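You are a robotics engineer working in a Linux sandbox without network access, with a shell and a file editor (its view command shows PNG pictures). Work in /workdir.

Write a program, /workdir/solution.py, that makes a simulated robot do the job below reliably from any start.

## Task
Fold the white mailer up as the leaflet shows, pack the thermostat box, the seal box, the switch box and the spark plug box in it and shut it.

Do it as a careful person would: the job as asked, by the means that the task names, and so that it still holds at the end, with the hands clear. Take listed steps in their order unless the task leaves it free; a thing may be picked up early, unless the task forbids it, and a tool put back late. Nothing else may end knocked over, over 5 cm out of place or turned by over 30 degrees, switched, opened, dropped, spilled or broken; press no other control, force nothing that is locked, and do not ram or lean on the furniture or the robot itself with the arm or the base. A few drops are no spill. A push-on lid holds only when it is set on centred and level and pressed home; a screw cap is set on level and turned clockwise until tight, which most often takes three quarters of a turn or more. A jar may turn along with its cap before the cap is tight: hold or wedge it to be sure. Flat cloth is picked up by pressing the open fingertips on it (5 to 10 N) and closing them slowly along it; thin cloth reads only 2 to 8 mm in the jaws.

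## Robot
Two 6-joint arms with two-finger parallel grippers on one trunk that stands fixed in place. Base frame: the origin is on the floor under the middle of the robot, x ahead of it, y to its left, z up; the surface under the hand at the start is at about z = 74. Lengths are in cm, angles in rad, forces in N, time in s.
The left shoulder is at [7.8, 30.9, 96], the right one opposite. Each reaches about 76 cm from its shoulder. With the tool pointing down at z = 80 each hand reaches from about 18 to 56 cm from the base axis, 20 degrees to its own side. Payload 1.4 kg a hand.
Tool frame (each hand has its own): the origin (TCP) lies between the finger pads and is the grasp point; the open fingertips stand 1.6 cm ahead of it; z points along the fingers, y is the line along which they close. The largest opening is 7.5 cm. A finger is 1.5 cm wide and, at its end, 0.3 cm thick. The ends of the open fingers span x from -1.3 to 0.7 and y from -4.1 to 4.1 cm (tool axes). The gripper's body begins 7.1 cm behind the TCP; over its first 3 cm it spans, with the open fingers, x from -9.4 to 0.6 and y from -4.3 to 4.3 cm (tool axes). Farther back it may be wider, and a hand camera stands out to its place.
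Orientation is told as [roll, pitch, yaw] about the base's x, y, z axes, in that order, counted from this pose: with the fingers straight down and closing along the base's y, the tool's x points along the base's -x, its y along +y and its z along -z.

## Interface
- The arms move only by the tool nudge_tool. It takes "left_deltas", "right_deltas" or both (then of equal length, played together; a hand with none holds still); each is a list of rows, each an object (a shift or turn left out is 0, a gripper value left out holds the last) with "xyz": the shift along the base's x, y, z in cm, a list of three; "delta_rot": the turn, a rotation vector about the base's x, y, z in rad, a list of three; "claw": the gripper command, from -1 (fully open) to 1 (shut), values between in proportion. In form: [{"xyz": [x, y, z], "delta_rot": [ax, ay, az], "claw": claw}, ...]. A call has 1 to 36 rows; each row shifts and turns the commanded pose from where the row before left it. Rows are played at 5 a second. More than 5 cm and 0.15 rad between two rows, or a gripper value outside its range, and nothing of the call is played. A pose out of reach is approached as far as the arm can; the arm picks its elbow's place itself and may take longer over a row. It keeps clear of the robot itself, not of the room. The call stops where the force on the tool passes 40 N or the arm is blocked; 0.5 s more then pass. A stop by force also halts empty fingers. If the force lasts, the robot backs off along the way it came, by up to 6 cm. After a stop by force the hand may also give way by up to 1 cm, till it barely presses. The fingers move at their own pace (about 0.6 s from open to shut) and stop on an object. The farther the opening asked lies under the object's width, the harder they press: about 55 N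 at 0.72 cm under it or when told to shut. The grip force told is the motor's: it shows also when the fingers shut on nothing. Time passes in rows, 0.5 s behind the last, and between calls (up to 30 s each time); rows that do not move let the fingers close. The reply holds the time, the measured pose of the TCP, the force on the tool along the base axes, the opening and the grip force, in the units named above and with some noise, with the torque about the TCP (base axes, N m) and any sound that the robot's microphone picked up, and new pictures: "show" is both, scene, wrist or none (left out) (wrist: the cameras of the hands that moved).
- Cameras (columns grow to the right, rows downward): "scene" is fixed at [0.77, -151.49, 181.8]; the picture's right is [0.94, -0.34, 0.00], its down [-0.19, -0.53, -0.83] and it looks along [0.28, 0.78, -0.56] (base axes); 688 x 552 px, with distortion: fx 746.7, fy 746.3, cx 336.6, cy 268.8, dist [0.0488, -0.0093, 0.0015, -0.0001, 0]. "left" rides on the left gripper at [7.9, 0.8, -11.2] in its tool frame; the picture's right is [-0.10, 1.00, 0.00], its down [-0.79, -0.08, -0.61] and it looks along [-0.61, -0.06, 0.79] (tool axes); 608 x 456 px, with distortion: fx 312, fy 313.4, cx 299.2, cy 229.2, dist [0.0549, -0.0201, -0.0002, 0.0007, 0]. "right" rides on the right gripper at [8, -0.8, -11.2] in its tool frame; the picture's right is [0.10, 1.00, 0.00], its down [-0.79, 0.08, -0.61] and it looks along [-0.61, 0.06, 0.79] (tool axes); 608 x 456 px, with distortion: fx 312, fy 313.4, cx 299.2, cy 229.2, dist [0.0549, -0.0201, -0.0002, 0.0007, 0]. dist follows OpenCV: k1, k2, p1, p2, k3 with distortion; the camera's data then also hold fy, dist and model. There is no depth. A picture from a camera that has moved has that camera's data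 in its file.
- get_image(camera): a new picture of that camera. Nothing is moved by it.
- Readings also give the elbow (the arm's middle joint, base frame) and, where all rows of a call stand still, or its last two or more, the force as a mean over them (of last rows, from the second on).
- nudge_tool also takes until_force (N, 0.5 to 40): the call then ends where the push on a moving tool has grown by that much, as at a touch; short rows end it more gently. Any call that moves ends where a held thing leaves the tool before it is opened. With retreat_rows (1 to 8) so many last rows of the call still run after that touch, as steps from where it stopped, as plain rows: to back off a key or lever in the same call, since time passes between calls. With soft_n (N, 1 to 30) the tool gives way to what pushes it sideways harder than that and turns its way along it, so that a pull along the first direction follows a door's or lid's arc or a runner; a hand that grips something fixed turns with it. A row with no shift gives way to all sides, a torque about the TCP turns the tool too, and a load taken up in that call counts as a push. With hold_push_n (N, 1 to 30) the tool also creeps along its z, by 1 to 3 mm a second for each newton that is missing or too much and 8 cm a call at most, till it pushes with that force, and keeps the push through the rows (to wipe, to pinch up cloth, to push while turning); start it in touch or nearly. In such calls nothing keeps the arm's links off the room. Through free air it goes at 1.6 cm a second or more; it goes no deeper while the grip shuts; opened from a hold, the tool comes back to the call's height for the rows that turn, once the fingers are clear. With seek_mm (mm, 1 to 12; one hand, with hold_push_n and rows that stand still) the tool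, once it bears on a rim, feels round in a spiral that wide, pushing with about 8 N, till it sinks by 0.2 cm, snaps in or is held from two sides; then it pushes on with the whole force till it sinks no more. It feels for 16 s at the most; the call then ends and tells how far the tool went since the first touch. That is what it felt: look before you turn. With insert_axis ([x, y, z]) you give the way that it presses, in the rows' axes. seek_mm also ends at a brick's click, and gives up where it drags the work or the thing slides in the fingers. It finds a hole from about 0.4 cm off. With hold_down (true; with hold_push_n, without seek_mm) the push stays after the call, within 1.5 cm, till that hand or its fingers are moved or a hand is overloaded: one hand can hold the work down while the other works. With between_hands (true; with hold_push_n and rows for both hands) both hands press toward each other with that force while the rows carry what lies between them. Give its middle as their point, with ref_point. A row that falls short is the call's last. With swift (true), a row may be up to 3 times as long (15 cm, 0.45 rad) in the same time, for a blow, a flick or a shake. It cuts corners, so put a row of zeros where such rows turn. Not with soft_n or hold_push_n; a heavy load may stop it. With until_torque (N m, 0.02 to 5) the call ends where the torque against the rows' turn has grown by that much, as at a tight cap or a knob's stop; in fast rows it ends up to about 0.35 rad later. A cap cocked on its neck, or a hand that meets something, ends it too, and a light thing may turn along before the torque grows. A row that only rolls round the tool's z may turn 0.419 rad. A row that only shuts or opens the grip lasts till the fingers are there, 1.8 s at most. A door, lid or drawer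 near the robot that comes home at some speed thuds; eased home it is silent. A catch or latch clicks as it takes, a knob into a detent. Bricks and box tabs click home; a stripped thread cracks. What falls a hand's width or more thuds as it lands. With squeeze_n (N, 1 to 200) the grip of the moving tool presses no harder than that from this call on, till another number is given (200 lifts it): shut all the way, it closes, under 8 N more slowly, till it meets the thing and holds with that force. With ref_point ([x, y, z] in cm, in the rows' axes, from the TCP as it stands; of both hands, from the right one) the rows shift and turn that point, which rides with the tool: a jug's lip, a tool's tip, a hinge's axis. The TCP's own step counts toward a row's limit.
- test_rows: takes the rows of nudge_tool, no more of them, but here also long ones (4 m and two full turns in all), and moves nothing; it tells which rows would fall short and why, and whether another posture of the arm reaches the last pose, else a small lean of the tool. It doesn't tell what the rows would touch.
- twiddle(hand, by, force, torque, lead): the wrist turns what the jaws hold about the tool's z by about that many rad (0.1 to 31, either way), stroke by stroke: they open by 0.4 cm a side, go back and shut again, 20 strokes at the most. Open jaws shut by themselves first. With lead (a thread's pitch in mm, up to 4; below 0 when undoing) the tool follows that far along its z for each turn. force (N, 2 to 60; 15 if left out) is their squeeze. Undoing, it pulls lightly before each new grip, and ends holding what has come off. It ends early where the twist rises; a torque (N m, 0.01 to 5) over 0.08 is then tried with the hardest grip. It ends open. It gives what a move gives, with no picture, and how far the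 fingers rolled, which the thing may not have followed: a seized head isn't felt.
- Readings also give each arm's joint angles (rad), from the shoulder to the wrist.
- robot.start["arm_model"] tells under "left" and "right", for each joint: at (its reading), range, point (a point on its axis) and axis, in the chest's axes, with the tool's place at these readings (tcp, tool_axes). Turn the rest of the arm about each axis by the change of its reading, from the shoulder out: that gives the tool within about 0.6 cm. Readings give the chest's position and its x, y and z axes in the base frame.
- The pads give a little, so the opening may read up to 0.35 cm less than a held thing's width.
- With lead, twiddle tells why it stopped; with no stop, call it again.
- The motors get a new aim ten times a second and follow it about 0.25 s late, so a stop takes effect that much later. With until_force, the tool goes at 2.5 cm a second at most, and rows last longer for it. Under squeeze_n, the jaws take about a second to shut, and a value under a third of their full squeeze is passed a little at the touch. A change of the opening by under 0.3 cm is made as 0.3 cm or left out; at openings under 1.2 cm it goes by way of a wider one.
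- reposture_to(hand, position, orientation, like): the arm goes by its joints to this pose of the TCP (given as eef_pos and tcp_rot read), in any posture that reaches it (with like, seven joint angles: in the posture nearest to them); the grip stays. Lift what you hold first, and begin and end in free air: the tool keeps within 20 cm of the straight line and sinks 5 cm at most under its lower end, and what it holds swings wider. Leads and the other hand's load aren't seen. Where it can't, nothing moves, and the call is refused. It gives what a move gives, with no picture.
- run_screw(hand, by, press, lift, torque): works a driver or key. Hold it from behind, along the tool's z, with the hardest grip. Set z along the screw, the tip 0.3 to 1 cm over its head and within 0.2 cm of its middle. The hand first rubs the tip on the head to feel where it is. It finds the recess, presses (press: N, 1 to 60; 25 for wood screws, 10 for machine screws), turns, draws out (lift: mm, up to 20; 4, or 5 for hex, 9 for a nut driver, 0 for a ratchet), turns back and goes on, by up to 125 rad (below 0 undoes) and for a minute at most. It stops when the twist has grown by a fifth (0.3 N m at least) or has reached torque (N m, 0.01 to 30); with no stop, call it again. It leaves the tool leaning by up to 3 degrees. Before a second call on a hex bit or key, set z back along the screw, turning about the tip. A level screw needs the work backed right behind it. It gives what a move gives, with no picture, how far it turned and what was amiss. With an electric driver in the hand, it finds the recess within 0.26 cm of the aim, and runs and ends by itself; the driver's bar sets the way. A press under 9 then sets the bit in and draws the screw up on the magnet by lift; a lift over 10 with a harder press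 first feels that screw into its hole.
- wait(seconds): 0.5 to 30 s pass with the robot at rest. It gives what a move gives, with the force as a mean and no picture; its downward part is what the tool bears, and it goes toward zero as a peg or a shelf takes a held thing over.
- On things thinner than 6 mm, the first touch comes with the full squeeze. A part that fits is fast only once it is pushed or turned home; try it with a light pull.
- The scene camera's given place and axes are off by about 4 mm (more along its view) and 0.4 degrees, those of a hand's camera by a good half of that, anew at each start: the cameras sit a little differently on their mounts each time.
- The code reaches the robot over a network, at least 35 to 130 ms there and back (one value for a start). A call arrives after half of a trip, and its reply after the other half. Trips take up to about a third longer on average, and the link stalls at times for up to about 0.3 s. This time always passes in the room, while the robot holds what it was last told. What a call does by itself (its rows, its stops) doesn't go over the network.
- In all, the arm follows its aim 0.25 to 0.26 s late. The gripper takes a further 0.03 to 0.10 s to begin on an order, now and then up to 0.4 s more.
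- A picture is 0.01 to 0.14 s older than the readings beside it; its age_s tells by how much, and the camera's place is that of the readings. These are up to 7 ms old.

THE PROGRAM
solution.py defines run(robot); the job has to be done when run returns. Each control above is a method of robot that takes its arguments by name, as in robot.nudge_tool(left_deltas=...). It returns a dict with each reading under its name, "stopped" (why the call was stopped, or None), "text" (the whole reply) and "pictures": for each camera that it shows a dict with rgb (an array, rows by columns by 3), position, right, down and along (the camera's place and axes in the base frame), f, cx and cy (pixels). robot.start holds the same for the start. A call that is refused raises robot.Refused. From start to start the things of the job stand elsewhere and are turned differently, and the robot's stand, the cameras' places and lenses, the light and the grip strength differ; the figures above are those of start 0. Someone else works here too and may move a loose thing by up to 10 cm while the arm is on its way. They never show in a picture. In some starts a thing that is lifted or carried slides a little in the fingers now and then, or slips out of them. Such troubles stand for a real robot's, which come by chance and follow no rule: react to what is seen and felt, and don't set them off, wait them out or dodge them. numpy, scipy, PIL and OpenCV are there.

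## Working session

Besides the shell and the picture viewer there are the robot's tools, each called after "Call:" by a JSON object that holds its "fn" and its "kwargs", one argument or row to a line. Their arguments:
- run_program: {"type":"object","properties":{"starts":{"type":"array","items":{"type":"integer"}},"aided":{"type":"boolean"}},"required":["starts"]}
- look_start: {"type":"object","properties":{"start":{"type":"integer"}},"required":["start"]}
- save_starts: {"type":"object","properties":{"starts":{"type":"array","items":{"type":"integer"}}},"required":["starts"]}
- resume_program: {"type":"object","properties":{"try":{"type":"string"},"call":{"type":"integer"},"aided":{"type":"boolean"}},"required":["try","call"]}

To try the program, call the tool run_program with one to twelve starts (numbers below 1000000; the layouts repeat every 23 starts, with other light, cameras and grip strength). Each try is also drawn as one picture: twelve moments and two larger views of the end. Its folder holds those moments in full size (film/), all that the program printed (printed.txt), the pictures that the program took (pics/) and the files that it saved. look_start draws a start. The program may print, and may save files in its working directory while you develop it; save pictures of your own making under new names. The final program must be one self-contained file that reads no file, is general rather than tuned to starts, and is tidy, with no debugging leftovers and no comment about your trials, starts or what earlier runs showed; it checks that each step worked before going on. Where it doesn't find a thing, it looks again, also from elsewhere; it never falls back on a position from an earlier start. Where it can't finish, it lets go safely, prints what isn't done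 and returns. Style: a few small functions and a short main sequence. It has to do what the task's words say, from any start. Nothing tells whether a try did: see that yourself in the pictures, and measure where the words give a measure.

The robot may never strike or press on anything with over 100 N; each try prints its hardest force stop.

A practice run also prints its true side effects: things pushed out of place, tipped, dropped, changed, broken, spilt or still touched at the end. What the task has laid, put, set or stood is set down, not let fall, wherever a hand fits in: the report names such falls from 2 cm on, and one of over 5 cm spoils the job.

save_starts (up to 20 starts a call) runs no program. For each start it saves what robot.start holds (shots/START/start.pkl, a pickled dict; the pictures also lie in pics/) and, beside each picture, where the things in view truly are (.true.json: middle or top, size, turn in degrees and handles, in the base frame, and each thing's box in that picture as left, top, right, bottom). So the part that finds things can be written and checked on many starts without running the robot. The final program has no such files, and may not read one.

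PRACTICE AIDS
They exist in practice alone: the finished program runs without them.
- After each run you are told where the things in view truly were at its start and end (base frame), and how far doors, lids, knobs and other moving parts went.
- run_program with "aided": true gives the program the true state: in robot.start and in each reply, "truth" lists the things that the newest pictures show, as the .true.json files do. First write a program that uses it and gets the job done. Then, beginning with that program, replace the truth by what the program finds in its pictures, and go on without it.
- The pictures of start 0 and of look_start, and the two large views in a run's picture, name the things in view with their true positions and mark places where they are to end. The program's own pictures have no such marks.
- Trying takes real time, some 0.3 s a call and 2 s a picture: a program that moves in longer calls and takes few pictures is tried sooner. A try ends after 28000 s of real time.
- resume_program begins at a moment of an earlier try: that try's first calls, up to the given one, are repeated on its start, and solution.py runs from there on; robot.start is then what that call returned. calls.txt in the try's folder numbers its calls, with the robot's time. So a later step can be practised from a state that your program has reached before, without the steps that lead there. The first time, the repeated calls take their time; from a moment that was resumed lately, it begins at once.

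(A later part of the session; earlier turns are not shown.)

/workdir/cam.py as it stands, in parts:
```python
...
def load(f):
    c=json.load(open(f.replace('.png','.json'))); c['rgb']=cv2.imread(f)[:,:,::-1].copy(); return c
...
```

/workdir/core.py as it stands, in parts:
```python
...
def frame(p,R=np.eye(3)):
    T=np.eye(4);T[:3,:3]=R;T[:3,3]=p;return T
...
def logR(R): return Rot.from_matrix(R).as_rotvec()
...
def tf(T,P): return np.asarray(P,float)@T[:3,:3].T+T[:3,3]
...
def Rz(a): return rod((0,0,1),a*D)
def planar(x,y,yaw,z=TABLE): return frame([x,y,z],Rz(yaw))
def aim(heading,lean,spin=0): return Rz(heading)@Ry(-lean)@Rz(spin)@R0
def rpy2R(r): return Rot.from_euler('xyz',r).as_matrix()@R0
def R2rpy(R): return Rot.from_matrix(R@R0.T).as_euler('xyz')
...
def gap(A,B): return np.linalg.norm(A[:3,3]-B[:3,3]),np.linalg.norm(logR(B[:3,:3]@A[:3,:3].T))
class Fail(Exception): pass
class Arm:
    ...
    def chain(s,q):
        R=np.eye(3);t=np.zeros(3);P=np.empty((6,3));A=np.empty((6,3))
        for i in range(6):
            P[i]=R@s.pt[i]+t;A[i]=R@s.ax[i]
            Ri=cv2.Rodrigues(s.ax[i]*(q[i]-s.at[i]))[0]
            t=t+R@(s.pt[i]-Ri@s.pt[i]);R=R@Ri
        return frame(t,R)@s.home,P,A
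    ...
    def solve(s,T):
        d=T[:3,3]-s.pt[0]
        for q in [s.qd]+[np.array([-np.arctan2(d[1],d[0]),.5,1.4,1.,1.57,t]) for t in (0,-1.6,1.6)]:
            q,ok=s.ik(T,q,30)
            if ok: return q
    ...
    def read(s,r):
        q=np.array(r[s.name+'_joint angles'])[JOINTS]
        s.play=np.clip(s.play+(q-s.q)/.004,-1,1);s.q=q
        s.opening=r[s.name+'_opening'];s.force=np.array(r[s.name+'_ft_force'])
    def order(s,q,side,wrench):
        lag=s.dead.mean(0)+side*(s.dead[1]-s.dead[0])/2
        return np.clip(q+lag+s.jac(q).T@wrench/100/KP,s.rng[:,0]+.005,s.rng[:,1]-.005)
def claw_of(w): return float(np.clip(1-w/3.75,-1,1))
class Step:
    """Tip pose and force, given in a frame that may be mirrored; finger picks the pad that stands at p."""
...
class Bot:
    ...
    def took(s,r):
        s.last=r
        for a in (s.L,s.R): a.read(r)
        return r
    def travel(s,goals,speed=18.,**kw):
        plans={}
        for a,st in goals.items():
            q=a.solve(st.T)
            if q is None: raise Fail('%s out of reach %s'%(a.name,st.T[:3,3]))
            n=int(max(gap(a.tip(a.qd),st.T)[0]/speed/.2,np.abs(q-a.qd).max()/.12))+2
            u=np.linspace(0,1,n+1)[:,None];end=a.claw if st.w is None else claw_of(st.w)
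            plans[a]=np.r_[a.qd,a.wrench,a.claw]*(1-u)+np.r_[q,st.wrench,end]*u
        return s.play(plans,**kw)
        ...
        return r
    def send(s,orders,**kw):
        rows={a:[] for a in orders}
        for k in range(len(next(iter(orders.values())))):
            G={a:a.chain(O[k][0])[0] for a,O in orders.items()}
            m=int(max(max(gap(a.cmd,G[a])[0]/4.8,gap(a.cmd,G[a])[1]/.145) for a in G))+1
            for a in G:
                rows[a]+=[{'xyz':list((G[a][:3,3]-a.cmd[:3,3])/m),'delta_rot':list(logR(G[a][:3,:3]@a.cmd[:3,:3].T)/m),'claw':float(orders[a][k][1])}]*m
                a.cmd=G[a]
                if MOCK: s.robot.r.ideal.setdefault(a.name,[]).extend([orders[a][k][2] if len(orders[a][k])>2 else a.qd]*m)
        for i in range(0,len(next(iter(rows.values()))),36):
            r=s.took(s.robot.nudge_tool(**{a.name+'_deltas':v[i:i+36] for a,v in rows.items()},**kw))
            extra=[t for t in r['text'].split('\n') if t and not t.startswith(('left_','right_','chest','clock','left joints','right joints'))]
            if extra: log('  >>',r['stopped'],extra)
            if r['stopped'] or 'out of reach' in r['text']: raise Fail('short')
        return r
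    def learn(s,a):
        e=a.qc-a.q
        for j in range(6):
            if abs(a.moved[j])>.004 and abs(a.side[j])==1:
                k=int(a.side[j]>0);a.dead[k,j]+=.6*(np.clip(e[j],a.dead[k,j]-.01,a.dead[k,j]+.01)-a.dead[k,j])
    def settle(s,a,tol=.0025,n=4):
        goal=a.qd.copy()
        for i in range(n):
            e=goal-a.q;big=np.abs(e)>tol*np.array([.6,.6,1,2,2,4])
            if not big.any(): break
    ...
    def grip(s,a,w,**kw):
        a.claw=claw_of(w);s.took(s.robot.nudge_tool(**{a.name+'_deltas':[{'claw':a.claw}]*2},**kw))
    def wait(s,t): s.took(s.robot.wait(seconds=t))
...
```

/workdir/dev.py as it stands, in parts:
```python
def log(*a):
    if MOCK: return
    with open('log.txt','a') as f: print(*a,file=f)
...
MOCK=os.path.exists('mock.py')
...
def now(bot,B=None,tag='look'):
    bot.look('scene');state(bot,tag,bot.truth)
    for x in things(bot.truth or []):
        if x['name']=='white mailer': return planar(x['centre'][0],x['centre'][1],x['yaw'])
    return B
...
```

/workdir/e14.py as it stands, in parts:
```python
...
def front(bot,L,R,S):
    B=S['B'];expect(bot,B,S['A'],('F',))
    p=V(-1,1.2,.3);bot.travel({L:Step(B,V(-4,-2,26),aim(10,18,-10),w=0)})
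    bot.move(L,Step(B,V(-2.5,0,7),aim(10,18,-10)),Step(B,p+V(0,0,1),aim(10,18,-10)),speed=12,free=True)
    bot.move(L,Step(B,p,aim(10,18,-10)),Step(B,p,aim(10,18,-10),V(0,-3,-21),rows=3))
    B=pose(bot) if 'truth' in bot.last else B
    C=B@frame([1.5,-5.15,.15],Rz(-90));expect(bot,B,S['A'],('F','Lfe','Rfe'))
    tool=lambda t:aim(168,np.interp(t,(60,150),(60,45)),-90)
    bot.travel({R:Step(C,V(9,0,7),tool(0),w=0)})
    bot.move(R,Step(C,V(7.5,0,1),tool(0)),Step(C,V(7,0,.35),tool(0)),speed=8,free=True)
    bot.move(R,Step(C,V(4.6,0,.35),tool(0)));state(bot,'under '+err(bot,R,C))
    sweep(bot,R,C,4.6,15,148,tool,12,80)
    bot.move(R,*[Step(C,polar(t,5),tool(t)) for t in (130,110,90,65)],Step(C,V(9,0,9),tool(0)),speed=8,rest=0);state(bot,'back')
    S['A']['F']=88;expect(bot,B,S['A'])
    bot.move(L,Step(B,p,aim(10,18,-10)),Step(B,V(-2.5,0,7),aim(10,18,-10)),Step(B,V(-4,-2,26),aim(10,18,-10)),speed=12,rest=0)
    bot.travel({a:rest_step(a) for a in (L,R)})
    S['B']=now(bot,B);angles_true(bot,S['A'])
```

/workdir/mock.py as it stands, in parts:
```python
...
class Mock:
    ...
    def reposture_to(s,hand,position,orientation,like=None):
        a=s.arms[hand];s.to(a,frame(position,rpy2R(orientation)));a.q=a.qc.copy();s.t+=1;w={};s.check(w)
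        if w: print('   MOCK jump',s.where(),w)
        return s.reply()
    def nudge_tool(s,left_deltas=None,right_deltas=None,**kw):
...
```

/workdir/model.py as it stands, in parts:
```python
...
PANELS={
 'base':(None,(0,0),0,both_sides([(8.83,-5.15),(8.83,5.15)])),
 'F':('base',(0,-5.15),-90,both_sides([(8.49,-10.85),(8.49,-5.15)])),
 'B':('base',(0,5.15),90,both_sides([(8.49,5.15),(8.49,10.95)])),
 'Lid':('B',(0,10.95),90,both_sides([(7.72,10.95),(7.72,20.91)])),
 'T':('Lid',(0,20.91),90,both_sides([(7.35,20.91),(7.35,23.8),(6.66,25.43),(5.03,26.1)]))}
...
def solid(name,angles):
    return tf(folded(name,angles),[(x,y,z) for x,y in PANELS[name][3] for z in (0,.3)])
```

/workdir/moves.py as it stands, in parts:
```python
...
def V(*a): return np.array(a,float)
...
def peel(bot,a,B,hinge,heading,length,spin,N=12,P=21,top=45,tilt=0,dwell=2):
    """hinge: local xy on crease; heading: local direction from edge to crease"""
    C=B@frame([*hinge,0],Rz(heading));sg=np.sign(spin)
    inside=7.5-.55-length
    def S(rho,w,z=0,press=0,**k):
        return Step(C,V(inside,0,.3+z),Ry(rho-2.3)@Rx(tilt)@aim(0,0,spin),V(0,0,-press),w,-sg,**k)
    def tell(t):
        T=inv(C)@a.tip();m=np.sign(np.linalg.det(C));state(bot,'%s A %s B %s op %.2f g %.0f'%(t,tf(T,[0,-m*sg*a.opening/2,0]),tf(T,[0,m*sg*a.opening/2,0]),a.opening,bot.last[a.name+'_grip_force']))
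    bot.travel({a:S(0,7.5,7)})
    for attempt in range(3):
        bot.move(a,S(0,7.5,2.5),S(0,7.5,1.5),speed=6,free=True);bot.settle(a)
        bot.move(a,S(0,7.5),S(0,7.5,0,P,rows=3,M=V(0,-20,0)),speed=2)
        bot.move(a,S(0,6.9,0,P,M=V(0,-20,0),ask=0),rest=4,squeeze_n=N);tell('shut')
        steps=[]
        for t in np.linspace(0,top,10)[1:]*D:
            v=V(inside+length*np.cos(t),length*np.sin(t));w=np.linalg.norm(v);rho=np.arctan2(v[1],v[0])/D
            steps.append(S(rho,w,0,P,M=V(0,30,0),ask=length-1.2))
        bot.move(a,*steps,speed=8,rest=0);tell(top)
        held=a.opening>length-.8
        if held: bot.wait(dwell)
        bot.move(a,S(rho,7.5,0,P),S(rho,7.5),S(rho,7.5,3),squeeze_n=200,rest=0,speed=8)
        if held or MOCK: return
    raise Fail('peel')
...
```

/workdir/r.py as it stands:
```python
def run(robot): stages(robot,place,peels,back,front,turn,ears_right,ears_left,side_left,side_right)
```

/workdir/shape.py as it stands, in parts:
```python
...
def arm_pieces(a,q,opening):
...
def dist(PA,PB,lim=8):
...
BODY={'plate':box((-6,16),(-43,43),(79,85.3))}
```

Call:
{"fn": "resume_program", "kwargs": {
  "try": "028_start9",
  "call": 33,
  "aided": true
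}}

```text
start 9: the program ran to its end; ended at 145 s after 48 calls; force stops 0; side effects: none; picture: runs/030_start9/film.png
truly, at the start (base frame, cm): white mailer middle [39.4, -4.5, 74.1], turned -91.0 degrees; thermostat box middle [35.1, 28.5, 75.3], turned 165.0 degrees; white mailer inside top [39.8, -4.5, 74.3], turned -91.0 degrees; seal box middle [52.8, 32.2, 74.9], turned -61.0 degrees; switch box middle [40.7, -30.8, 75.3], turned 60.0 degrees; spark plug box middle [45.7, -41.7, 75.1], turned 151.0 degrees; white mailer right front ear middle [31.3, -15.0, 74.1], turned to -0.0 degrees (shut 90.0, open 0.0); white mailer front wall middle [31.4, -4.3, 74.1], turned to 0.0 degrees (shut 90.0, open 0.0); white mailer right outer wall middle [39.2, -16.2, 74.1], turned to -0.0 degrees (shut 90.0, open 0.0); white mailer right wall top middle [39.1, -19.4, 74.1], turned to -0.0 degrees (shut 90.0, open 0.0); white mailer right inner wall middle [39.0, -22.6, 74.1], turned to -0.0 degrees (shut 90.0, open 0.0); white mailer right back ear middle [47.1, -15.4, 74.1], turned to 0.0 degrees (shut 90.0, open 0.0); white mailer back wall middle [47.5, -4.7, 74.1], turned to -0.0 degrees (shut 90.0, open 0.0); white mailer left front ear middle [31.8, 6.5, 74.1], turned to -0.0 degrees (shut 90.0, open 0.0); white mailer left outer wall middle [39.7, 7.3, 74.1], turned to -0.0 degrees (shut 90.0, open 0.0); white mailer left wall top middle [39.8, 10.5, 74.1], turned to -0.0 degrees (shut 90.0, open 0.0)
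truly, at the end (base frame, cm): white mailer middle [39.0, 2.3, 74.2], turned -7.0 degrees; thermostat box middle [33.0, 45.2, 75.3], turned 165.0 degrees; white mailer inside top [39.0, 2.7, 74.3], turned -7.0 degrees; seal box middle [52.8, 32.2, 74.9], turned -61.0 degrees; switch box middle [32.9, -43.9, 75.3], turned 60.0 degrees; spark plug box middle [45.7, -41.7, 75.1], turned 151.0 degrees; white mailer tuck flap middle [41.7, 25.6, 74.2], turned to 0.1 degrees (shut 90.0, open 0.0); white mailer lid middle [40.8, 18.1, 74.2], turned to 0.0 degrees (shut 90.0, open 0.0); white mailer left lid wing middle [31.1, 19.3, 74.2], turned to 0.1 degrees (shut 90.0, open 0.0); white mailer back wall middle [39.9, 10.3, 74.2], turned to -0.0 degrees (shut 90.0, open 0.0); white mailer right lid wing middle [50.6, 17.0, 74.2], turned to 0.1 degrees (shut 90.0, open 0.0); white mailer left back ear middle [29.2, 11.4, 74.2], turned to 0.0 degrees (shut 90.0, open 0.0); white mailer right back ear middle [50.6, 8.9, 74.2], turned to 0.1 degrees (shut 90.0, open 0.0); white mailer left outer wall middle [27.3, 3.7, 74.2], turned to 0.1 degrees (shut 90.0, open 0.0); white mailer left wall top middle [24.1, 4.1, 74.2], turned to 0.1 degrees (shut 90.0, open 0.0); white mailer right outer wall middle [50.6, 0.9, 74.2], turned to 0.2 degrees (shut 90.0, open 0.0)
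truly, parts that move: white mailer right front ear turns from 90 (shut) to 0 (open) degrees: -0 at the start, -0.1 to -0 on the way, 0 at the end; white mailer front wall turns from 90 (shut) to 0 (open) degrees: 0 at the start, 0 to 43.8 on the way, 19.6 at the end; white mailer right outer wall turns from 90 (shut) to 0 (open) degrees: -0 at the start, -0 to 0.3 on the way, 0.2 at the end; white mailer right wall top turns from 90 (shut) to 0 (open) degrees: -0 at the start, -0 to 0.1 on the way, 0.1 at the end; white mailer right inner wall turns from 90 (shut) to 0 (open) degrees: -0 at the start, -0 to -0 on the way, -0 at the end; white mailer right back ear turns from 90 (shut) to 0 (open) degrees: 0 at the start, 0 to 0.1 on the way, 0.1 at the end; white mailer back wall turns from 90 (shut) to 0 (open) degrees: -0 at the start, -0.1 to 0.1 on the way, -0 at the end; white mailer left front ear turns from 90 (shut) to 0 (open) degrees: -0 at the start, -0 to -0 on the way, 0 at the end
FAIL peel
```

```bash
cd /workdir && ./lg 1 | sed 's/\[[0-9.]*, [-0-9.]*\] yaw [-0-9.]* //;s/t=[0-9][0-9][0-9] //' | cut -c1-150 | awk '/# peels/,/# turn/'; ./lg 1 | grep -E "^held|^look" | tail -9 | cut -c1-150;  ./lg 1 | awk '/# side_left/{p=1} p' | sed 's/Rfe=[89][0-9]//;s/Rbe=8[0-9]//;s/F=90//' | cut -c1-180
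```

```text
# peels
shut A [0.83 0.06 -0.21] B [-5.95 0.06 -0.45] op 6.79 g 14 t=73 
45 A [0.74 0.04 -0.14] B [-3. 0.08 2.32] op 4.48 g 0 t=76 F=9
shut A [0.84 0.02 -0.14] B [-5.82 0.04 -0.38] op 6.66 g 11 t=90 F=9
45 A [0.35 -0.05 -0.13] B [-4.1 0.05 2.9] op 5.38 g 7 t=93 F=44
shut A [0.54 0.04 -0.26] B [-5.4 0.01 -0.22] op 5.94 g 5 
45 A [0.7 0.07 -0.17] B [-2.63 0.06 1.89] op 3.91 g 0 
shut A [0.57 0.06 -0.28] B [-5.55 0.01 -0.23] op 6.12 g 5 
45 A [0.88 0.05 -0.19] B [-2.62 0.06 1.95] op 4.10 g 0 
shut A [1.04 0.02 -0.29] B [-5.96 -0.01 -0.26] op 7.00 g 11 
45 A [1.21 0.09 -0.15] B [-2.25 0.07 1.87] op 4.00 g 0 
FAIL peel
```

```bash
cd /workdir && python3 - <<'E'
s=open('/workdir/moves.py').read()
s=s.replace("inside=7.5-.55-length","inside=7.5-(.75 if length>5.5 else 1.)-length")
s=s.replace("""    for attempt in range(3):
""","""    for attempt in range(4):
        C=now(bot,B)@frame([*hinge,0],Rz(heading))
""").replace("S(0,6.9,0,P,M=V(0,-20,0),ask=0)","S(0,inside+length,0,P,M=V(0,-20,0),ask=0)")
open('/workdir/moves.py','w').write(s)
E
cat > v1 <<'E'
#!/bin/bash
# short log between two stage names
./lg 1 | awk "/# $1/{p=1} /# ${2:-zzz}/{p=0} p" | sed 's/ t=[0-9]* / /' | python3 -c "
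import sys,re
last={};lp=''
for l in sys.stdin:
    l=l.rstrip()
    m=re.search(r'\[[-0-9., ]*\] yaw \S+( tilt \d+)?',l)
    if m:
        if m.group(0)==lp: l=l.replace(lp,'')
        lp=m.group(0)
    for k,v in re.findall(r'(\w+)=(-?\d+)',l):
        if k in last and abs(last[k]-int(v))<2 and not l.startswith('look'): l=re.sub(r'\b%s=%s\b'%(k,v),'',l)
        else: last[k]=int(v)
    print(re.sub(' +',' ',l)[:170])
"
E
chmod +x v1; CK=runs/028_start9/ck_place.pkl ./mk moves.py e14.py e15.py e16.py r.py | tail -1
```

```text
time 281.19999999999965 calls 142
```

Call:
{"fn": "resume_program", "kwargs": {
  "try": "028_start9",
  "call": 33,
  "aided": true
}}

```text
start 9: the program ran to its end; ended at 216 s after 83 calls; force stops 0; side effects: parcel is still touched; parcel front is still touched; picture: runs/031_start9/film.png
truly, at the start (base frame, cm): white mailer middle [39.4, -4.5, 74.1], turned -91.0 degrees; thermostat box middle [35.1, 28.5, 75.3], turned 165.0 degrees; white mailer inside top [39.8, -4.5, 74.3], turned -91.0 degrees; seal box middle [52.8, 32.2, 74.9], turned -61.0 degrees; switch box middle [40.7, -30.8, 75.3], turned 60.0 degrees; spark plug box middle [45.7, -41.7, 75.1], turned 151.0 degrees; white mailer right front ear middle [31.3, -15.0, 74.1], turned to -0.0 degrees (shut 90.0, open 0.0); white mailer front wall middle [31.4, -4.3, 74.1], turned to 0.0 degrees (shut 90.0, open 0.0); white mailer right outer wall middle [39.2, -16.2, 74.1], turned to -0.0 degrees (shut 90.0, open 0.0); white mailer right wall top middle [39.1, -19.4, 74.1], turned to -0.0 degrees (shut 90.0, open 0.0); white mailer right inner wall middle [39.0, -22.6, 74.1], turned to -0.0 degrees (shut 90.0, open 0.0); white mailer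 right back ear middle [47.1, -15.4, 74.1], turned to 0.0 degrees (shut 90.0, open 0.0); white mailer back wall middle [47.5, -4.7, 74.1], turned to -0.0 degrees (shut 90.0, open 0.0); white mailer left front ear middle [31.8, 6.5, 74.1], turned to -0.0 degrees (shut 90.0, open 0.0); white mailer left outer wall middle [39.7, 7.3, 74.1], turned to -0.0 degrees (shut 90.0, open 0.0); white mailer left wall top middle [39.8, 10.5, 74.1], turned to -0.0 degrees (shut 90.0, open 0.0)
truly, at the end (base frame, cm): white mailer middle [39.0, 3.3, 74.1], turned -7.0 degrees; thermostat box middle [33.0, 45.2, 75.3], turned 165.0 degrees; white mailer inside top [39.1, 3.7, 74.3], turned -7.0 degrees; seal box middle [52.8, 32.2, 74.9], turned -61.0 degrees; switch box middle [32.9, -43.9, 75.3], turned 60.0 degrees; spark plug box middle [45.7, -41.7, 75.1], turned 151.0 degrees; white mailer front wall middle [38.6, 0.4, 75.9], turned to 142.6 degrees (shut 90.0, open 0.0); white mailer back wall middle [39.7, 8.8, 77.0], turned to 81.9 degrees (shut 90.0, open 0.0); white mailer right front ear middle [49.1, -1.4, 76.4], turned to -19.7 degrees (shut 90.0, open 0.0); white mailer left front ear middle [28.1, 1.2, 76.4], turned to -19.7 degrees (shut 90.0, open 0.0); white mailer left back ear middle [29.0, 10.2, 76.9], turned to -0.9 degrees (shut 90.0, open 0.0); white mailer left outer wall middle [27.3, 4.8, 74.1], turned to 0.0 degrees (shut 90.0, open 0.0); white mailer lid middle [39.8, 9.8, 84.9], turned to 1.3 degrees (shut 90.0, open 0.0); white mailer right outer wall middle [50.7, 1.8, 74.1], turned to 0.0 degrees (shut 90.0, open 0.0); white mailer right back ear middle [50.4, 7.5, 76.9], turned to -0.9 degrees (shut 90.0, open 0.0); white mailer left lid wing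 middle [30.1, 11.0, 84.9], turned to 0.1 degrees (shut 90.0, open 0.0)
truly, parts that move: white mailer right front ear turns from 90 (shut) to 0 (open) degrees: -0 at the start, -20.6 to -0 on the way, -19.7 at the end; white mailer front wall turns from 90 (shut) to 0 (open) degrees: 0 at the start, 0 to 143.8 on the way, 142.6 at the end; white mailer right outer wall turns from 90 (shut) to 0 (open) degrees: -0 at the start, -0 to 0.1 on the way, 0 at the end; white mailer right wall top turns from 90 (shut) to 0 (open) degrees: -0 at the start, -0 to 0.1 on the way, 0.1 at the end; white mailer right inner wall turns from 90 (shut) to 0 (open) degrees: -0 at the start, -0 to -0 on the way, -0 at the end; white mailer right back ear turns from 90 (shut) to 0 (open) degrees: 0 at the start, -12.3 to 0.1 on the way, -0.9 at the end; white mailer back wall turns from 90 (shut) to 0 (open) degrees: -0 at the start, -0 to 140.7 on the way, 81.9 at the end; white mailer left front ear turns from 90 (shut) to 0 (open) degrees: -0 at the start, -20.6 to 0.1 on the way, -19.7 at the end
FAIL short
```

```bash
cd /workdir && ./v1 peels
```

```text
# peels
look [38.8, 1.6] yaw -6.0
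shut A [0.68 0.25 -0.21] B [-5.95 0.25 -0.46] op 6.64 g 13 [38.8, 1.5] yaw -6.0
45 A [0.71 0.15 -0.14] B [-2.9 0.18 2.31] op 4.36 g 0 F=6
look [38.8, 1.7] yaw -6.0 F=6
shut A [0.75 -0.07 -0.25] B [-5.95 -0.04 -0.49] op 6.71 g 14 [38.8, 1.5] yaw -6.0 
45 A [0.19 -0.01 -0.17] B [-3.6 0.09 2.46] op 4.61 g 0 [38.9, 1.9] yaw -7.0 F=9
look [38.9, 2.7] yaw -7.0 F=9
shut A [0.96 -0.11 -0.19] B [-5.99 -0.11 -0.44] op 6.95 g 12 [38.9, 2.5] yaw -7.0 
45 A [0.15 -0.17 -0.13] B [-4.25 -0.11 2.93] op 5.35 g 12 [38.9, 2.9] yaw -7.0 F=43
look [38.9, 3.1] yaw -7.0
shut A [0.61 -0.03 -0.28] B [-5.73 -0.09 -0.47] op 6.34 g 14 [38.9, 3.4] yaw -7.0
45 A [0.33 -0.02 -0.15] B [-3.79 -0.03 2.72] op 5.02 g 0 [38.9, 3.2] yaw -7.0 T=17
look [38.9, 3.0] yaw -7.0 T=15
CHECKPOINT peels 76
# back
under tip [20.08 0.08 -0.06] err [0.31 0.02 -0.31] F [4.59 -1.25 -2.2] op 0.00 [39.0, 3.2] yaw -7.0 F=19 
raised [39.0, 3.3] yaw -7.0 B=81 Lid=11 T=22
under tip [4.43 0.19 1.44] err [-0.04 0.17 0.57] F [0.95 -0.39 1.5] op 0.00 B=45 Lid=1
 l goal 58 at 56 r 4.8 y 0.1 load 15 B=58 T=17
 l goal 84 at 83 r 4.7 y 0.2 load 16 B=82 
 l goal 111 at 112 r 5.1 y -0.1 load 15 B=108 
 l goal 140 at 138 r 4.7 y -0.1 load 17 B=133 
 l goal 150 at 143 r 4.8 y -0.1 load 27 B=136 Lbe=-3 Lid=-2 Rbe=-3
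 l goal 150 at 144 r 4.8 y -0.1 load 36 B=138 Lbe=-6 Lid=-4 Rbe=-6
 l goal 150 at 146 r 4.7 y -0.0 load 41 Lbe=-8 Rbe=-8
 l goal 150 at 146 r 4.7 y -0.0 load 47 Lid=-6 
 l goal 150 at 147 r 4.7 y 0.0 load 50 B=140 Lbe=-10 Rbe=-10
 l goal 150 at 148 r 4.7 y -0.0 load 53 Lid=-8 
held Lbe=-12 Rbe=-12
back B=132 Lid=3 T=15
look B=82 F=19 Lid=1 T=15
CHECKPOINT back 100
# front
under tip [4.55 0.16 0.37] err [-0.05 0.16 0.02] F [0.85 -0.4 1.8] op 0.00 
 r goal 43 at 41 r 4.4 y 0.1 load 13 F=38 
 r goal 69 at 60 r 4.4 y 0.1 load 18 F=54 
 r goal 88 at 86 r 4.4 y -0.0 load 20 F=82 
 r goal 114 at 117 r 4.7 y -0.1 load 13 F=114 
 r goal 145 at 139 r 4.6 y -0.1 load 23 F=137 Lfe=-3 Rfe=-3
 r goal 148 at 143 r 4.6 y -0.1 load 31 F=141 Lfe=-11 Rfe=-11
 r goal 148 at 145 r 4.6 y -0.2 load 34 Lfe=-16 Rfe=-16
 r goal 148 at 146 r 4.5 y -0.2 load 37 F=143 Lfe=-18 Rfe=-18
held Lfe=-21 Rfe=-21
 >> None ['right hand out of reach, approached as far as the arm can: row 1 (row 1: the arm would meet the other arm; short by 1.0 cm and 0.035 rad)']
FAIL short
```

```bash
cd /workdir && cat > cl.py <<'E'
from shape import *
exec(open('model.py').read())
def V(*a): return np.array(a,float)
def polar(t,r): return V(r*np.cos(t*D),0,r*np.sin(t*D))
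st=pickle.load(open('shots/9/start.pkl','rb'));L=Arm(st,'left');R=Arm(st,'right')
def place(a,step,w=0):
    q=a.solve(step.T)
    return None if q is None else arm_pieces(a,q,w)
def arms(PL,PR):
    d=dist(PL,PR,6)
    return (round(float(d[0]-(2 if 'm4' in d else 1.2 if 'm5' in d else 0)),1),)+d[1:]
def card(P,B,A,skip=()):
    M={k:tf(B,solid(k,A)) for k in PANELS if k not in skip and k!='base'};d=dist(P,M,3);return (round(float(d[0]),1),)+d[1:]
def body(P):
    d=dist({k:v for k,v in P.items() if k!='upper'},BODY,5);return round(float(d[0]),1)
def floor(P): return round(float(min(v[:,2].min()-74 for k,v in P.items() if k[:2] not in('f0','f1'))),1)
E
cat > t1.py <<'E'
from cl import *
B=planar(39,1,0);C=B@frame([1.5,-5.15,.15],Rz(-90))
for h,l in ((10,18),(0,25),(-10,25),(0,10),(0,32)):
  for y in (1.2,1.8):
    PL=place(L,Step(B,V(-1,y,.3),aim(h,l,-h)))
    o=[]
    for lean in (45,55,62):
        PR=place(R,Step(C,polar(148,4.6)-polar(238,.45),aim(168,lean,-90)))
        o.append(PR and (arms(PL,PR),card(PR,B,dict(B=84,F=143),('B',))))
    print(h,l,y,card(PL,B,dict(B=84,F=143)),body(PL),o)
E
python3 t1.py
```

```text
10 18 1.2 (0.4, 'f2-1', 'F') 5.0 [((1.1, 'rail', 'f4+1'), (0.0, 'f0-1', 'F')), ((1.5, 'f1-1', 'f0+1'), (0.0, 'f0-1', 'F')), ((1.5, 'f1-1', 'f0+1'), (0.0, 'f0-1', 'F'))]
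10 18 1.8 (0.3, 'rail', 'Lid') 5.0 [((1.6, 'rail', 'f4+1'), (0.0, 'f0-1', 'F')), ((2.1, 'f2-1', 'f0+1'), (0.0, 'f0-1', 'F')), ((2.1, 'f2-1', 'f0+1'), (0.0, 'f0-1', 'F'))]
0 25 1.2 (0.3, 'rail', 'Lid') 5.0 [((1.3, 'rail', 'rail'), (0.0, 'f0-1', 'F')), ((1.9, 'f1-1', 'f0+1'), (0.0, 'f0-1', 'F')), ((1.9, 'f1-1', 'f0+1'), (0.0, 'f0-1', 'F'))]
0 25 1.8 (0.0, 'rail', 'Lid') 5.0 [((1.9, 'rail', 'rail'), (0.0, 'f0-1', 'F')), ((2.4, 'f1-1', 'f0+1'), (0.0, 'f0-1', 'F')), ((2.4, 'f1-1', 'f0+1'), (0.0, 'f0-1', 'F'))]
-10 25 1.2 (0.0, 'rail', 'Lid') 5.0 [((2.0, 'f1-1', 'f0+1'), (0.0, 'f0-1', 'F')), ((2.0, 'f1-1', 'f0+1'), (0.0, 'f0-1', 'F')), ((2.1, 'f1-1', 'f0+1'), (0.0, 'f0-1', 'F'))]
-10 25 1.8 (0.0, 'rail', 'Lid') 5.0 [((2.6, 'f1-1', 'f0+1'), (0.0, 'f0-1', 'F')), ((2.6, 'f1-1', 'f0+1'), (0.0, 'f0-1', 'F')), ((2.6, 'f1-1', 'f0+1'), (0.0, 'f0-1', 'F'))]
0 10 1.2 (0.4, 'rail', 'Lid') 5.0 [((1.4, 'rail', 'f3+1'), (0.0, 'f0-1', 'F')), ((1.5, 'f2-1', 'f0+1'), (0.0, 'f0-1', 'F')), ((1.5, 'f2-1', 'f0+1'), (0.0, 'f0-1', 'F'))]
0 10 1.8 (0.0, 'rail', 'Lid') 5.0 [((1.9, 'rail', 'f3+1'), (0.0, 'f0-1', 'F')), ((2.1, 'f2-1', 'f0+1'), (0.0, 'f0-1', 'F')), ((2.1, 'f2-1', 'f0+1'), (0.0, 'f0-1', 'F'))]
0 32 1.2 (0.3, 'rail', 'Lid') 5.0 [((1.3, 'rail', 'rail'), (0.0, 'f0-1', 'F')), ((2.0, 'f1-1', 'f0+1'), (0.0, 'f0-1', 'F')), ((2.1, 'f1-1', 'f0+1'), (0.0, 'f0-1', 'F'))]
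0 32 1.8 (0.0, 'rail', 'Lid') 5.0 [((1.9, 'rail', 'rail'), (0.0, 'f0-1', 'F')), ((2.6, 'f1-1', 'f0+1'), (0.0, 'f0-1', 'F')), ((2.6, 'f1-1', 'f0+1'), (0.0, 'f0-1', 'F'))]
```

```bash
cd /workdir && cat >> cl.py <<'E'
def ordered(a,step,w=0,load=0):
    q=a.solve(step.T)
    return None if q is None else arm_pieces(a,a.order(q,np.zeros(6),step.wrench+np.r_[load*step.along,0,0,0]),w)
E
cat > t1.py <<'E'
from cl import *
B=planar(39,1,0);C=B@frame([1.5,-5.15,.15],Rz(-90))
for h,l in ((10,18),(0,25),(-10,25),(0,10),(0,32)):
  for P in (21,15):
    PL=ordered(L,Step(B,V(-1,1.5,.3),aim(h,l,-h),V(0,-3,-P)))
    o=[]
    for lean in (45,55,62):
        PR=ordered(R,Step(C,polar(148,4.6)-polar(238,.45),aim(168,lean,-90),along=polar(238,1/4.6)),0,40)
        o.append(PR and arms(PL,PR))
    print(h,l,P,body(PL),o)
E
python3 t1.py
```

```text
10 18 21 5.0 [(1.0, 'rail', 'f2+1'), (1.8, 'rail', 'f2+1'), (2.3, 'rail', 'f2+1')]
10 18 15 5.0 [(0.9, 'rail', 'f3+1'), (2.0, 'rail', 'f3+1'), (2.3, 'f2-1', 'f0+1')]
0 25 21 3.6 [(0.5, 'm5', 'rail'), (3.2, 'rail', 'f2+1'), (3.7, 'rail', 'f2+1')]
0 25 15 4.8 [(2.2, 'rail', 'f3+1'), (3.3, 'rail', 'f3+1'), (3.7, 'f2-1', 'f0+1')]
-10 25 21 3.4 [(1.7, 'm5', 'rail'), (4.3, 'rail', 'f2+1'), (4.6, 'rail', 'f1+1')]
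-10 25 15 4.6 [(3.2, 'rail', 'f3+1'), (4.2, 'rail', 'f3+1'), (4.5, 'f2-1', 'f0+1')]
0 10 21 5.0 [(1.2, 'rail', 'f2+1'), (1.9, 'rail', 'f2+1'), (2.4, 'rail', 'f2+1')]
0 10 15 5.0 [(1.2, 'rail', 'f3+1'), (2.1, 'f2-1', 'f0+1'), (2.1, 'f2-1', 'f0+1')]
0 32 21 1.8 [(2.9, 'rail', 'f2+1'), (3.7, 'rail', 'f2+1'), (4.2, 'rail', 'f2+1')]
0 32 15 3.2 [(2.4, 'rail', 'rail'), (3.7, 'rail', 'f3+1'), (4.4, 'rail', 'f3+1')]
```

```bash
cd /workdir && sed -i 's/aim(10,18,-10)/aim(-5,25,5)/g; s/p=V(-1,1.2,.3)/p=V(-1,1.3,.3)/; s/V(0,-3,-21)/V(0,-3,-16)/; s/np.interp(t,(60,150),(60,45))/np.interp(t,(60,150),(60,55))/' e14.py && CK=runs/031_start9/ck_back.pkl ./mk moves.py e14.py e15.py e16.py r.py | uniq | grep -E "call|arms|FAIL"
```

```text
call 100
time 209.0 calls 113
```

Call:
{"fn": "resume_program", "kwargs": {
  "try": "031_start9",
  "call": 100,
  "aided": true
}}

```text
start 9: the program ran to its end; ended at 349 s after 93 calls; force stops 0; side effects: parcel front is still touched; parcel left side is still touched; parcel left inner is still touched; picture: runs/032_start9/film.png
truly, at the start (base frame, cm): white mailer middle [39.4, -4.5, 74.1], turned -91.0 degrees; thermostat box middle [35.1, 28.5, 75.3], turned 165.0 degrees; white mailer inside top [39.8, -4.5, 74.3], turned -91.0 degrees; seal box middle [52.8, 32.2, 74.9], turned -61.0 degrees; switch box middle [40.7, -30.8, 75.3], turned 60.0 degrees; spark plug box middle [45.7, -41.7, 75.1], turned 151.0 degrees; white mailer right front ear middle [31.3, -15.0, 74.1], turned to -0.0 degrees (shut 90.0, open 0.0); white mailer front wall middle [31.4, -4.3, 74.1], turned to 0.0 degrees (shut 90.0, open 0.0); white mailer right outer wall middle [39.2, -16.2, 74.1], turned to -0.0 degrees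 (shut 90.0, open 0.0); white mailer right wall top middle [39.1, -19.4, 74.1], turned to -0.0 degrees (shut 90.0, open 0.0); white mailer right inner wall middle [39.0, -22.6, 74.1], turned to -0.0 degrees (shut 90.0, open 0.0); white mailer right back ear middle [47.1, -15.4, 74.1], turned to 0.0 degrees (shut 90.0, open 0.0); white mailer back wall middle [47.5, -4.7, 74.1], turned to -0.0 degrees (shut 90.0, open 0.0); white mailer left front ear middle [31.8, 6.5, 74.1], turned to -0.0 degrees (shut 90.0, open 0.0); white mailer left outer wall middle [39.7, 7.3, 74.1], turned to -0.0 degrees (shut 90.0, open 0.0); white mailer left wall top middle [39.8, 10.5, 74.1], turned to -0.0 degrees (shut 90.0, open 0.0)
truly, at the end (base frame, cm): white mailer middle [40.4, -0.7, 74.1], turned -90.0 degrees; thermostat box middle [33.0, 45.2, 75.3], turned 165.0 degrees; white mailer inside top [40.8, -0.7, 74.3], turned -90.0 degrees; seal box middle [52.8, 32.2, 74.9], turned -61.0 degrees; switch box middle [32.9, -43.9, 75.3], turned 60.0 degrees; spark plug box middle [45.7, -41.7, 75.1], turned 151.0 degrees; white mailer left inner wall middle [40.4, 6.2, 78.0], turned to 88.7 degrees (shut 90.0, open 0.0); white mailer left wall top middle [40.5, 8.0, 80.1], turned to 59.7 degrees (shut 90.0, open 0.0); white mailer left outer wall middle [40.5, 8.2, 77.1], turned to 88.2 degrees (shut 90.0, open 0.0); white mailer right front ear middle [37.4, -9.4, 76.9], turned to 82.6 degrees (shut 90.0, open 0.0); white mailer front wall middle [35.2, -0.6, 77.0], turned to 89.8 degrees (shut 90.0, open 0.0); white mailer left back ear middle [44.6, 7.8, 77.6], turned to 88.7 degrees (shut 90.0, open 0.0); white mailer right outer wall middle [40.3, -12.4, 74.2], turned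 to 0.9 degrees (shut 90.0, open 0.0); white mailer right back ear middle [44.5, -9.5, 77.6], turned to 82.8 degrees (shut 90.0, open 0.0); white mailer back wall middle [46.7, -0.7, 76.8], turned to 66.9 degrees (shut 90.0, open 0.0); white mailer right wall top middle [40.3, -15.7, 74.2], turned to 0.1 degrees (shut 90.0, open 0.0)
truly, parts that move: white mailer right front ear turns from 90 (shut) to 0 (open) degrees: -0 at the start, -20.8 to 154.4 on the way, 82.6 at the end; white mailer front wall turns from 90 (shut) to 0 (open) degrees: 0 at the start, 0 to 143.9 on the way, 89.8 at the end; white mailer right outer wall turns from 90 (shut) to 0 (open) degrees: -0 at the start, -0 to 3.6 on the way, 0.9 at the end; white mailer right wall top turns from 90 (shut) to 0 (open) degrees: -0 at the start, -0 to 0.1 on the way, 0.1 at the end; white mailer right inner wall turns from 90 (shut) to 0 (open) degrees: -0 at the start, -0 to -0 on the way, -0 at the end; white mailer right back ear turns from 90 (shut) to 0 (open) degrees: 0 at the start, -12.3 to 145.8 on the way, 82.8 at the end; white mailer back wall turns from 90 (shut) to 0 (open) degrees: -0 at the start, -0 to 140.7 on the way, 66.9 at the end; white mailer left front ear turns from 90 (shut) to 0 (open) degrees: -0 at the start, -20.8 to 150.7 on the way, 85.9 at the end
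FAIL short
```

```bash
cd /workdir && ./v1 front | grep -v " goal "
```

```text
# front
under tip [4.55 0.18 0.44] err [-0.05 0.18 0.09] F [0.78 -1.42 2.6] op 0.00 [39.0, 3.3] yaw -7.0 B=82 F=19 Lid=1
held F=144 Lfe=-21 Rfe=-21
back F=84 Lfe=-7 
look B=82 F=84 Lid=1 T=15
CHECKPOINT front 119
# turn
grip 0.25
look [40.2, -0.3] yaw -90.0 B=80 F=89 Lfe=-7 Lid=1 Rfe=-7
CHECKPOINT turn 126
# ears_right
held 
back Rfe=88
held 
back Rbe=83 Rfe=83
look B=66 F=89 Lfe=-7 Rbe=83 Rfe=83
CHECKPOINT ears_right 149
# ears_left
grip 0.22
look [40.3, -0.4] yaw -90.0 B=66 F=90 Lfe=-7 Rbe=83 Rfe=83
held 
back Lfe=86 
held [40.4, -0.3] yaw -90.0 
back Lbe=87 
look B=67 F=90 Lbe=87 Rbe=83 Rfe=83
CHECKPOINT ears_left 181
# side_left
lifted [40.9, -0.4, 75.4] yaw -90.0 tilt 9 F=88 Ro=4
under [40.9, -0.5, 75.4] yaw -91.0 tilt 9 
down [40.4, -0.7] yaw -90.0 F=90 Li=6 Lo=13 
 l [-0.05 -0.04 10.72] e [0.13 0.04 -0.31] load 3.6 F [1.3 3.3 -0.8] Lo=86 
 l [-1.78 0.28 9.38] e [0.8 0.03 -0.58] load 4.7 F [3.1 -3. 2.2] Lbe=90 Li=14 Lo=90 
 l [-1.36 0.92 7.32] e [0.59 -0.16 -0.59] load 7.0 F [1.7 -3.1 2.5] Lbe=92 
 l [-1.7 0.77 5.52] e [0.43 -0.17 -0.36] load 9.1 F [1.7 -2.4 3.6] Lbe=94 Li=22 
 l [-1.25 0.45 3.84] e [-0.15 -0.18 -0.05] load 9.0 F [1.4 -1.2 3.4] Lbe=88 Li=55 Lo=86 
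 l [-1.2 0.36 3.37] e [-0.1 -0.23 -0.17] load 9.1 F [1.2 -2.5 3.7] Li=71 
 >> stopped in row 5 (left hand): the held thing left the tool; the commanded pose is now the measured one ['stopped in row 5 (left hand): the held thing left the tool; t
FAIL short
```

```bash
cd /workdir && grep ">>" runs/032_start9/log.txt; tail -3 runs/032_start9/calls.txt | cut -c1-400; grep -h ">>" runs/*/log.txt | sed 's/[0-9.]\+/N/g' | cut -c1-220 | sort | uniq -c | sort -rn | head; ls runs/032_start9/film; python3 - <<'E'
import pickle
st=pickle.load(open('/workdir/shots/9/start.pkl','rb'));print(st.keys())
E
```

```text
  >> stopped in row 5 (left hand): the held thing left the tool; the commanded pose is now the measured one ['stopped in row 5 (left hand): the held thing left the tool; the commanded pose is now the measured one']
191 346.9 s nudge_tool
192 347.0 s get_image
193 349.3 s nudge_tool
      6   >> None ['the right forearm leant on something, up to N N']
      1   >> stopped in row N (left hand): the held thing left the tool; the commanded pose is now the measured one ['stopped in row N (left hand): the held thing left the tool; the commanded pose is now the measured one']
      1   >> stopped in row N (left hand): the force on the tool passed its limit at N N (the readings are from after the stop); the commanded pose is now the measured one ['stops so far: N, the hardest at N N', 'stopped in row 
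      1   >> None ['right hand out of reach, approached as far as the arm can: row N (row N: the arm would meet the other arm; short by N cm and N rad)']
00_59s.png
01_78s.png
02_95s.png
03_121s.png
04_146s.png
05_175s.png
06_199s.png
07_225s.png
08_254s.png
09_293s.png
10_328s.png
11_349s.png
dict_keys(['stopped', 'text', 'clock', 'left_eef_pos', 'left_tcp_rot', 'left_ft_force', 'left_ft_torque', 'left_opening', 'left_grip_force', 'left_joint angles', 'left_elbow', 'right_eef_pos', 'right_tcp_rot', 'right_ft_force', 'right_ft_torque', 'right_opening', 'right_grip_force', 'right_joint angles', 'right_elbow', 'chest position', 'chest axes', 'pictures', 'arm_model'])
```

```bash
cd /workdir && python3 - <<'E'
s=open('/workdir/core.py').read()
i=s.index("    def send(s,orders");j=s.index("    def learn(s,a)")
s=s[:i]+'''    def send(s,orders,**kw):
        k=0;n=len(next(iter(orders.values())))
        while k<n:
            rows={a:[] for a in orders};source=[]
            while k<n:
                G={a:a.chain(O[k][0])[0] for a,O in orders.items()}
                m=int(max(max(gap(a.cmd,G[a])[0]/4.8,gap(a.cmd,G[a])[1]/.145) for a in G))+1
                if len(source)+m>36: break
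                for a in G:
                    rows[a]+=[{'xyz':list((G[a][:3,3]-a.cmd[:3,3])/m),'delta_rot':list(logR(G[a][:3,:3]@a.cmd[:3,:3].T)/m),'claw':float(orders[a][k][1])}]*m
                    a.cmd=G[a]
                    if MOCK: s.robot.r.ideal.setdefault(a.name,[]).extend([orders[a][k][2] if len(orders[a][k])>2 else a.qd]*m)
                source+=[k]*m;k+=1
            r=s.took(s.robot.nudge_tool(**{a.name+'_deltas':v for a,v in rows.items()},**kw))
            extra=[t for t in r['text'].split('\\n') if t and not t.startswith(('left_','right_','chest','clock','left joints','right joints'))]
            if extra: log('  >>',extra)
            if r['stopped'] and 'left the tool' in r['stopped']:
                for a in orders: a.cmd=frame(r[a.name+'_eef_pos'],rpy2R(r[a.name+'_tcp_rot']));a.lost=True
                k=source[int(re.search(r'row (\\d+)',r['stopped']).group(1))-1]
                log('  forces',s.L.force,s.R.force)
            elif r['stopped'] or 'out of reach' in r['text']: raise Fail('short')
        return r
'''+s[j:]
s=s.replace('''        plans={}
        for a,st in goals.items():
''','''        plans={}
        for a,st in goals.items():
            if getattr(a,'lost',0):
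                s.took(s.robot.reposture_to(hand=a.name,position=list(a.cmd[:3,3]),orientation=list(R2rpy(a.cmd[:3,:3])),like=s.last[a.name+'_joint angles']));a.lost=False
''')
s=s.replace("a.claw=claw_of(w);s.took(s.robot.nudge_tool(**{a.name+'_deltas':[{'claw':a.claw}]*2},**kw))","a.claw=claw_of(w);s.send({a:[(a.qc,a.claw)]*2},**kw)")
open('/workdir/core.py','w').write(s)
E
CK=runs/032_start9/ck_ears_left.pkl ./mk moves.py e14.py e15.py e16.py r.py | uniq | grep -E "call|arms|FAIL"
```

```text
call 181
time 74.80000000000001 calls 45
```

Call:
{"fn": "resume_program", "kwargs": {
  "try": "032_start9",
  "call": 181,
  "aided": true
}}

```text
start 9: the program ran to its end; ended at 408 s after 52 calls; force stops 0; side effects: parcel front is still touched; picture: runs/033_start9/film.png
truly, at the start (base frame, cm): white mailer middle [39.4, -4.5, 74.1], turned -91.0 degrees; thermostat box middle [35.1, 28.5, 75.3], turned 165.0 degrees; white mailer inside top [39.8, -4.5, 74.3], turned -91.0 degrees; seal box middle [52.8, 32.2, 74.9], turned -61.0 degrees; switch box middle [40.7, -30.8, 75.3], turned 60.0 degrees; spark plug box middle [45.7, -41.7, 75.1], turned 151.0 degrees; white mailer right front ear middle [31.3, -15.0, 74.1], turned to -0.0 degrees (shut 90.0, open 0.0); white mailer front wall middle [31.4, -4.3, 74.1], turned to 0.0 degrees (shut 90.0, open 0.0); white mailer right outer wall middle [39.2, -16.2, 74.1], turned to -0.0 degrees (shut 90.0, open 0.0); white mailer right wall top middle [39.1, -19.4, 74.1], turned to -0.0 degrees (shut 90.0, open 0.0); white mailer right inner wall middle [39.0, -22.6, 74.1], turned to -0.0 degrees (shut 90.0, open 0.0); white mailer right back ear middle [47.1, -15.4, 74.1], turned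 to 0.0 degrees (shut 90.0, open 0.0); white mailer back wall middle [47.5, -4.7, 74.1], turned to -0.0 degrees (shut 90.0, open 0.0); white mailer left front ear middle [31.8, 6.5, 74.1], turned to -0.0 degrees (shut 90.0, open 0.0); white mailer left outer wall middle [39.7, 7.3, 74.1], turned to -0.0 degrees (shut 90.0, open 0.0); white mailer left wall top middle [39.8, 10.5, 74.1], turned to -0.0 degrees (shut 90.0, open 0.0)
truly, at the end (base frame, cm): white mailer middle [40.5, -0.1, 74.2], turned -92.0 degrees; thermostat box middle [33.0, 45.2, 75.3], turned 165.0 degrees; white mailer inside top [40.9, -0.2, 74.3], turned -92.0 degrees; seal box middle [52.8, 32.2, 74.9], turned -61.0 degrees; switch box middle [32.9, -43.9, 75.3], turned 60.0 degrees; spark plug box middle [45.7, -41.7, 75.1], turned 151.0 degrees; white mailer front wall middle [35.4, 0.0, 77.0], turned to 89.2 degrees (shut 90.0, open 0.0); white mailer left front ear middle [37.9, 8.6, 76.9], turned to 85.8 degrees (shut 90.0, open 0.0); white mailer left outer wall middle [40.9, 10.8, 76.2], turned to 43.6 degrees (shut 90.0, open 0.0); white mailer left back ear middle [45.0, 8.3, 77.6], turned to 87.2 degrees (shut 90.0, open 0.0); white mailer back wall middle [46.8, -0.3, 76.8], turned to 66.7 degrees (shut 90.0, open 0.0); white mailer right wall top middle [40.2, -12.6, 79.0], turned to 34.4 degrees (shut 90.0, open 0.0); white mailer right front ear middle [37.3, -8.6, 76.9], turned to 87.9 degrees (shut 90.0, open 0.0); white mailer right inner wall middle [40.2, -10.1, 80.5], turned to 69.4 degrees (shut 90.0, open 0.0); white mailer right outer wall middle [40.2, -10.8, 76.4], turned to 51.5 degrees (shut 90.0, open 0.0); white mailer lid middle [50.0, -0.4, 84.1], turned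 to -0.0 degrees (shut 90.0, open 0.0)
truly, parts that move: white mailer right front ear turns from 90 (shut) to 0 (open) degrees: -0 at the start, -20.8 to 154.4 on the way, 87.9 at the end; white mailer front wall turns from 90 (shut) to 0 (open) degrees: 0 at the start, 0 to 143.9 on the way, 89.2 at the end; white mailer right outer wall turns from 90 (shut) to 0 (open) degrees: -0 at the start, -0 to 90.5 on the way, 51.5 at the end; white mailer right wall top turns from 90 (shut) to 0 (open) degrees: -0 at the start, -0 to 66.1 on the way, 34.4 at the end; white mailer right inner wall turns from 90 (shut) to 0 (open) degrees: -0 at the start, -0 to 123.5 on the way, 69.4 at the end; white mailer right back ear turns from 90 (shut) to 0 (open) degrees: 0 at the start, -1.5 to 145.8 on the way, 82.9 at the end; white mailer back wall turns from 90 (shut) to 0 (open) degrees: -0 at the start, -0 to 91.3 on the way, 66.7 at the end; white mailer left front ear turns from 90 (shut) to 0 (open) degrees: -0 at the start, -20.8 to 150.7 on the way, 85.8 at the end
```

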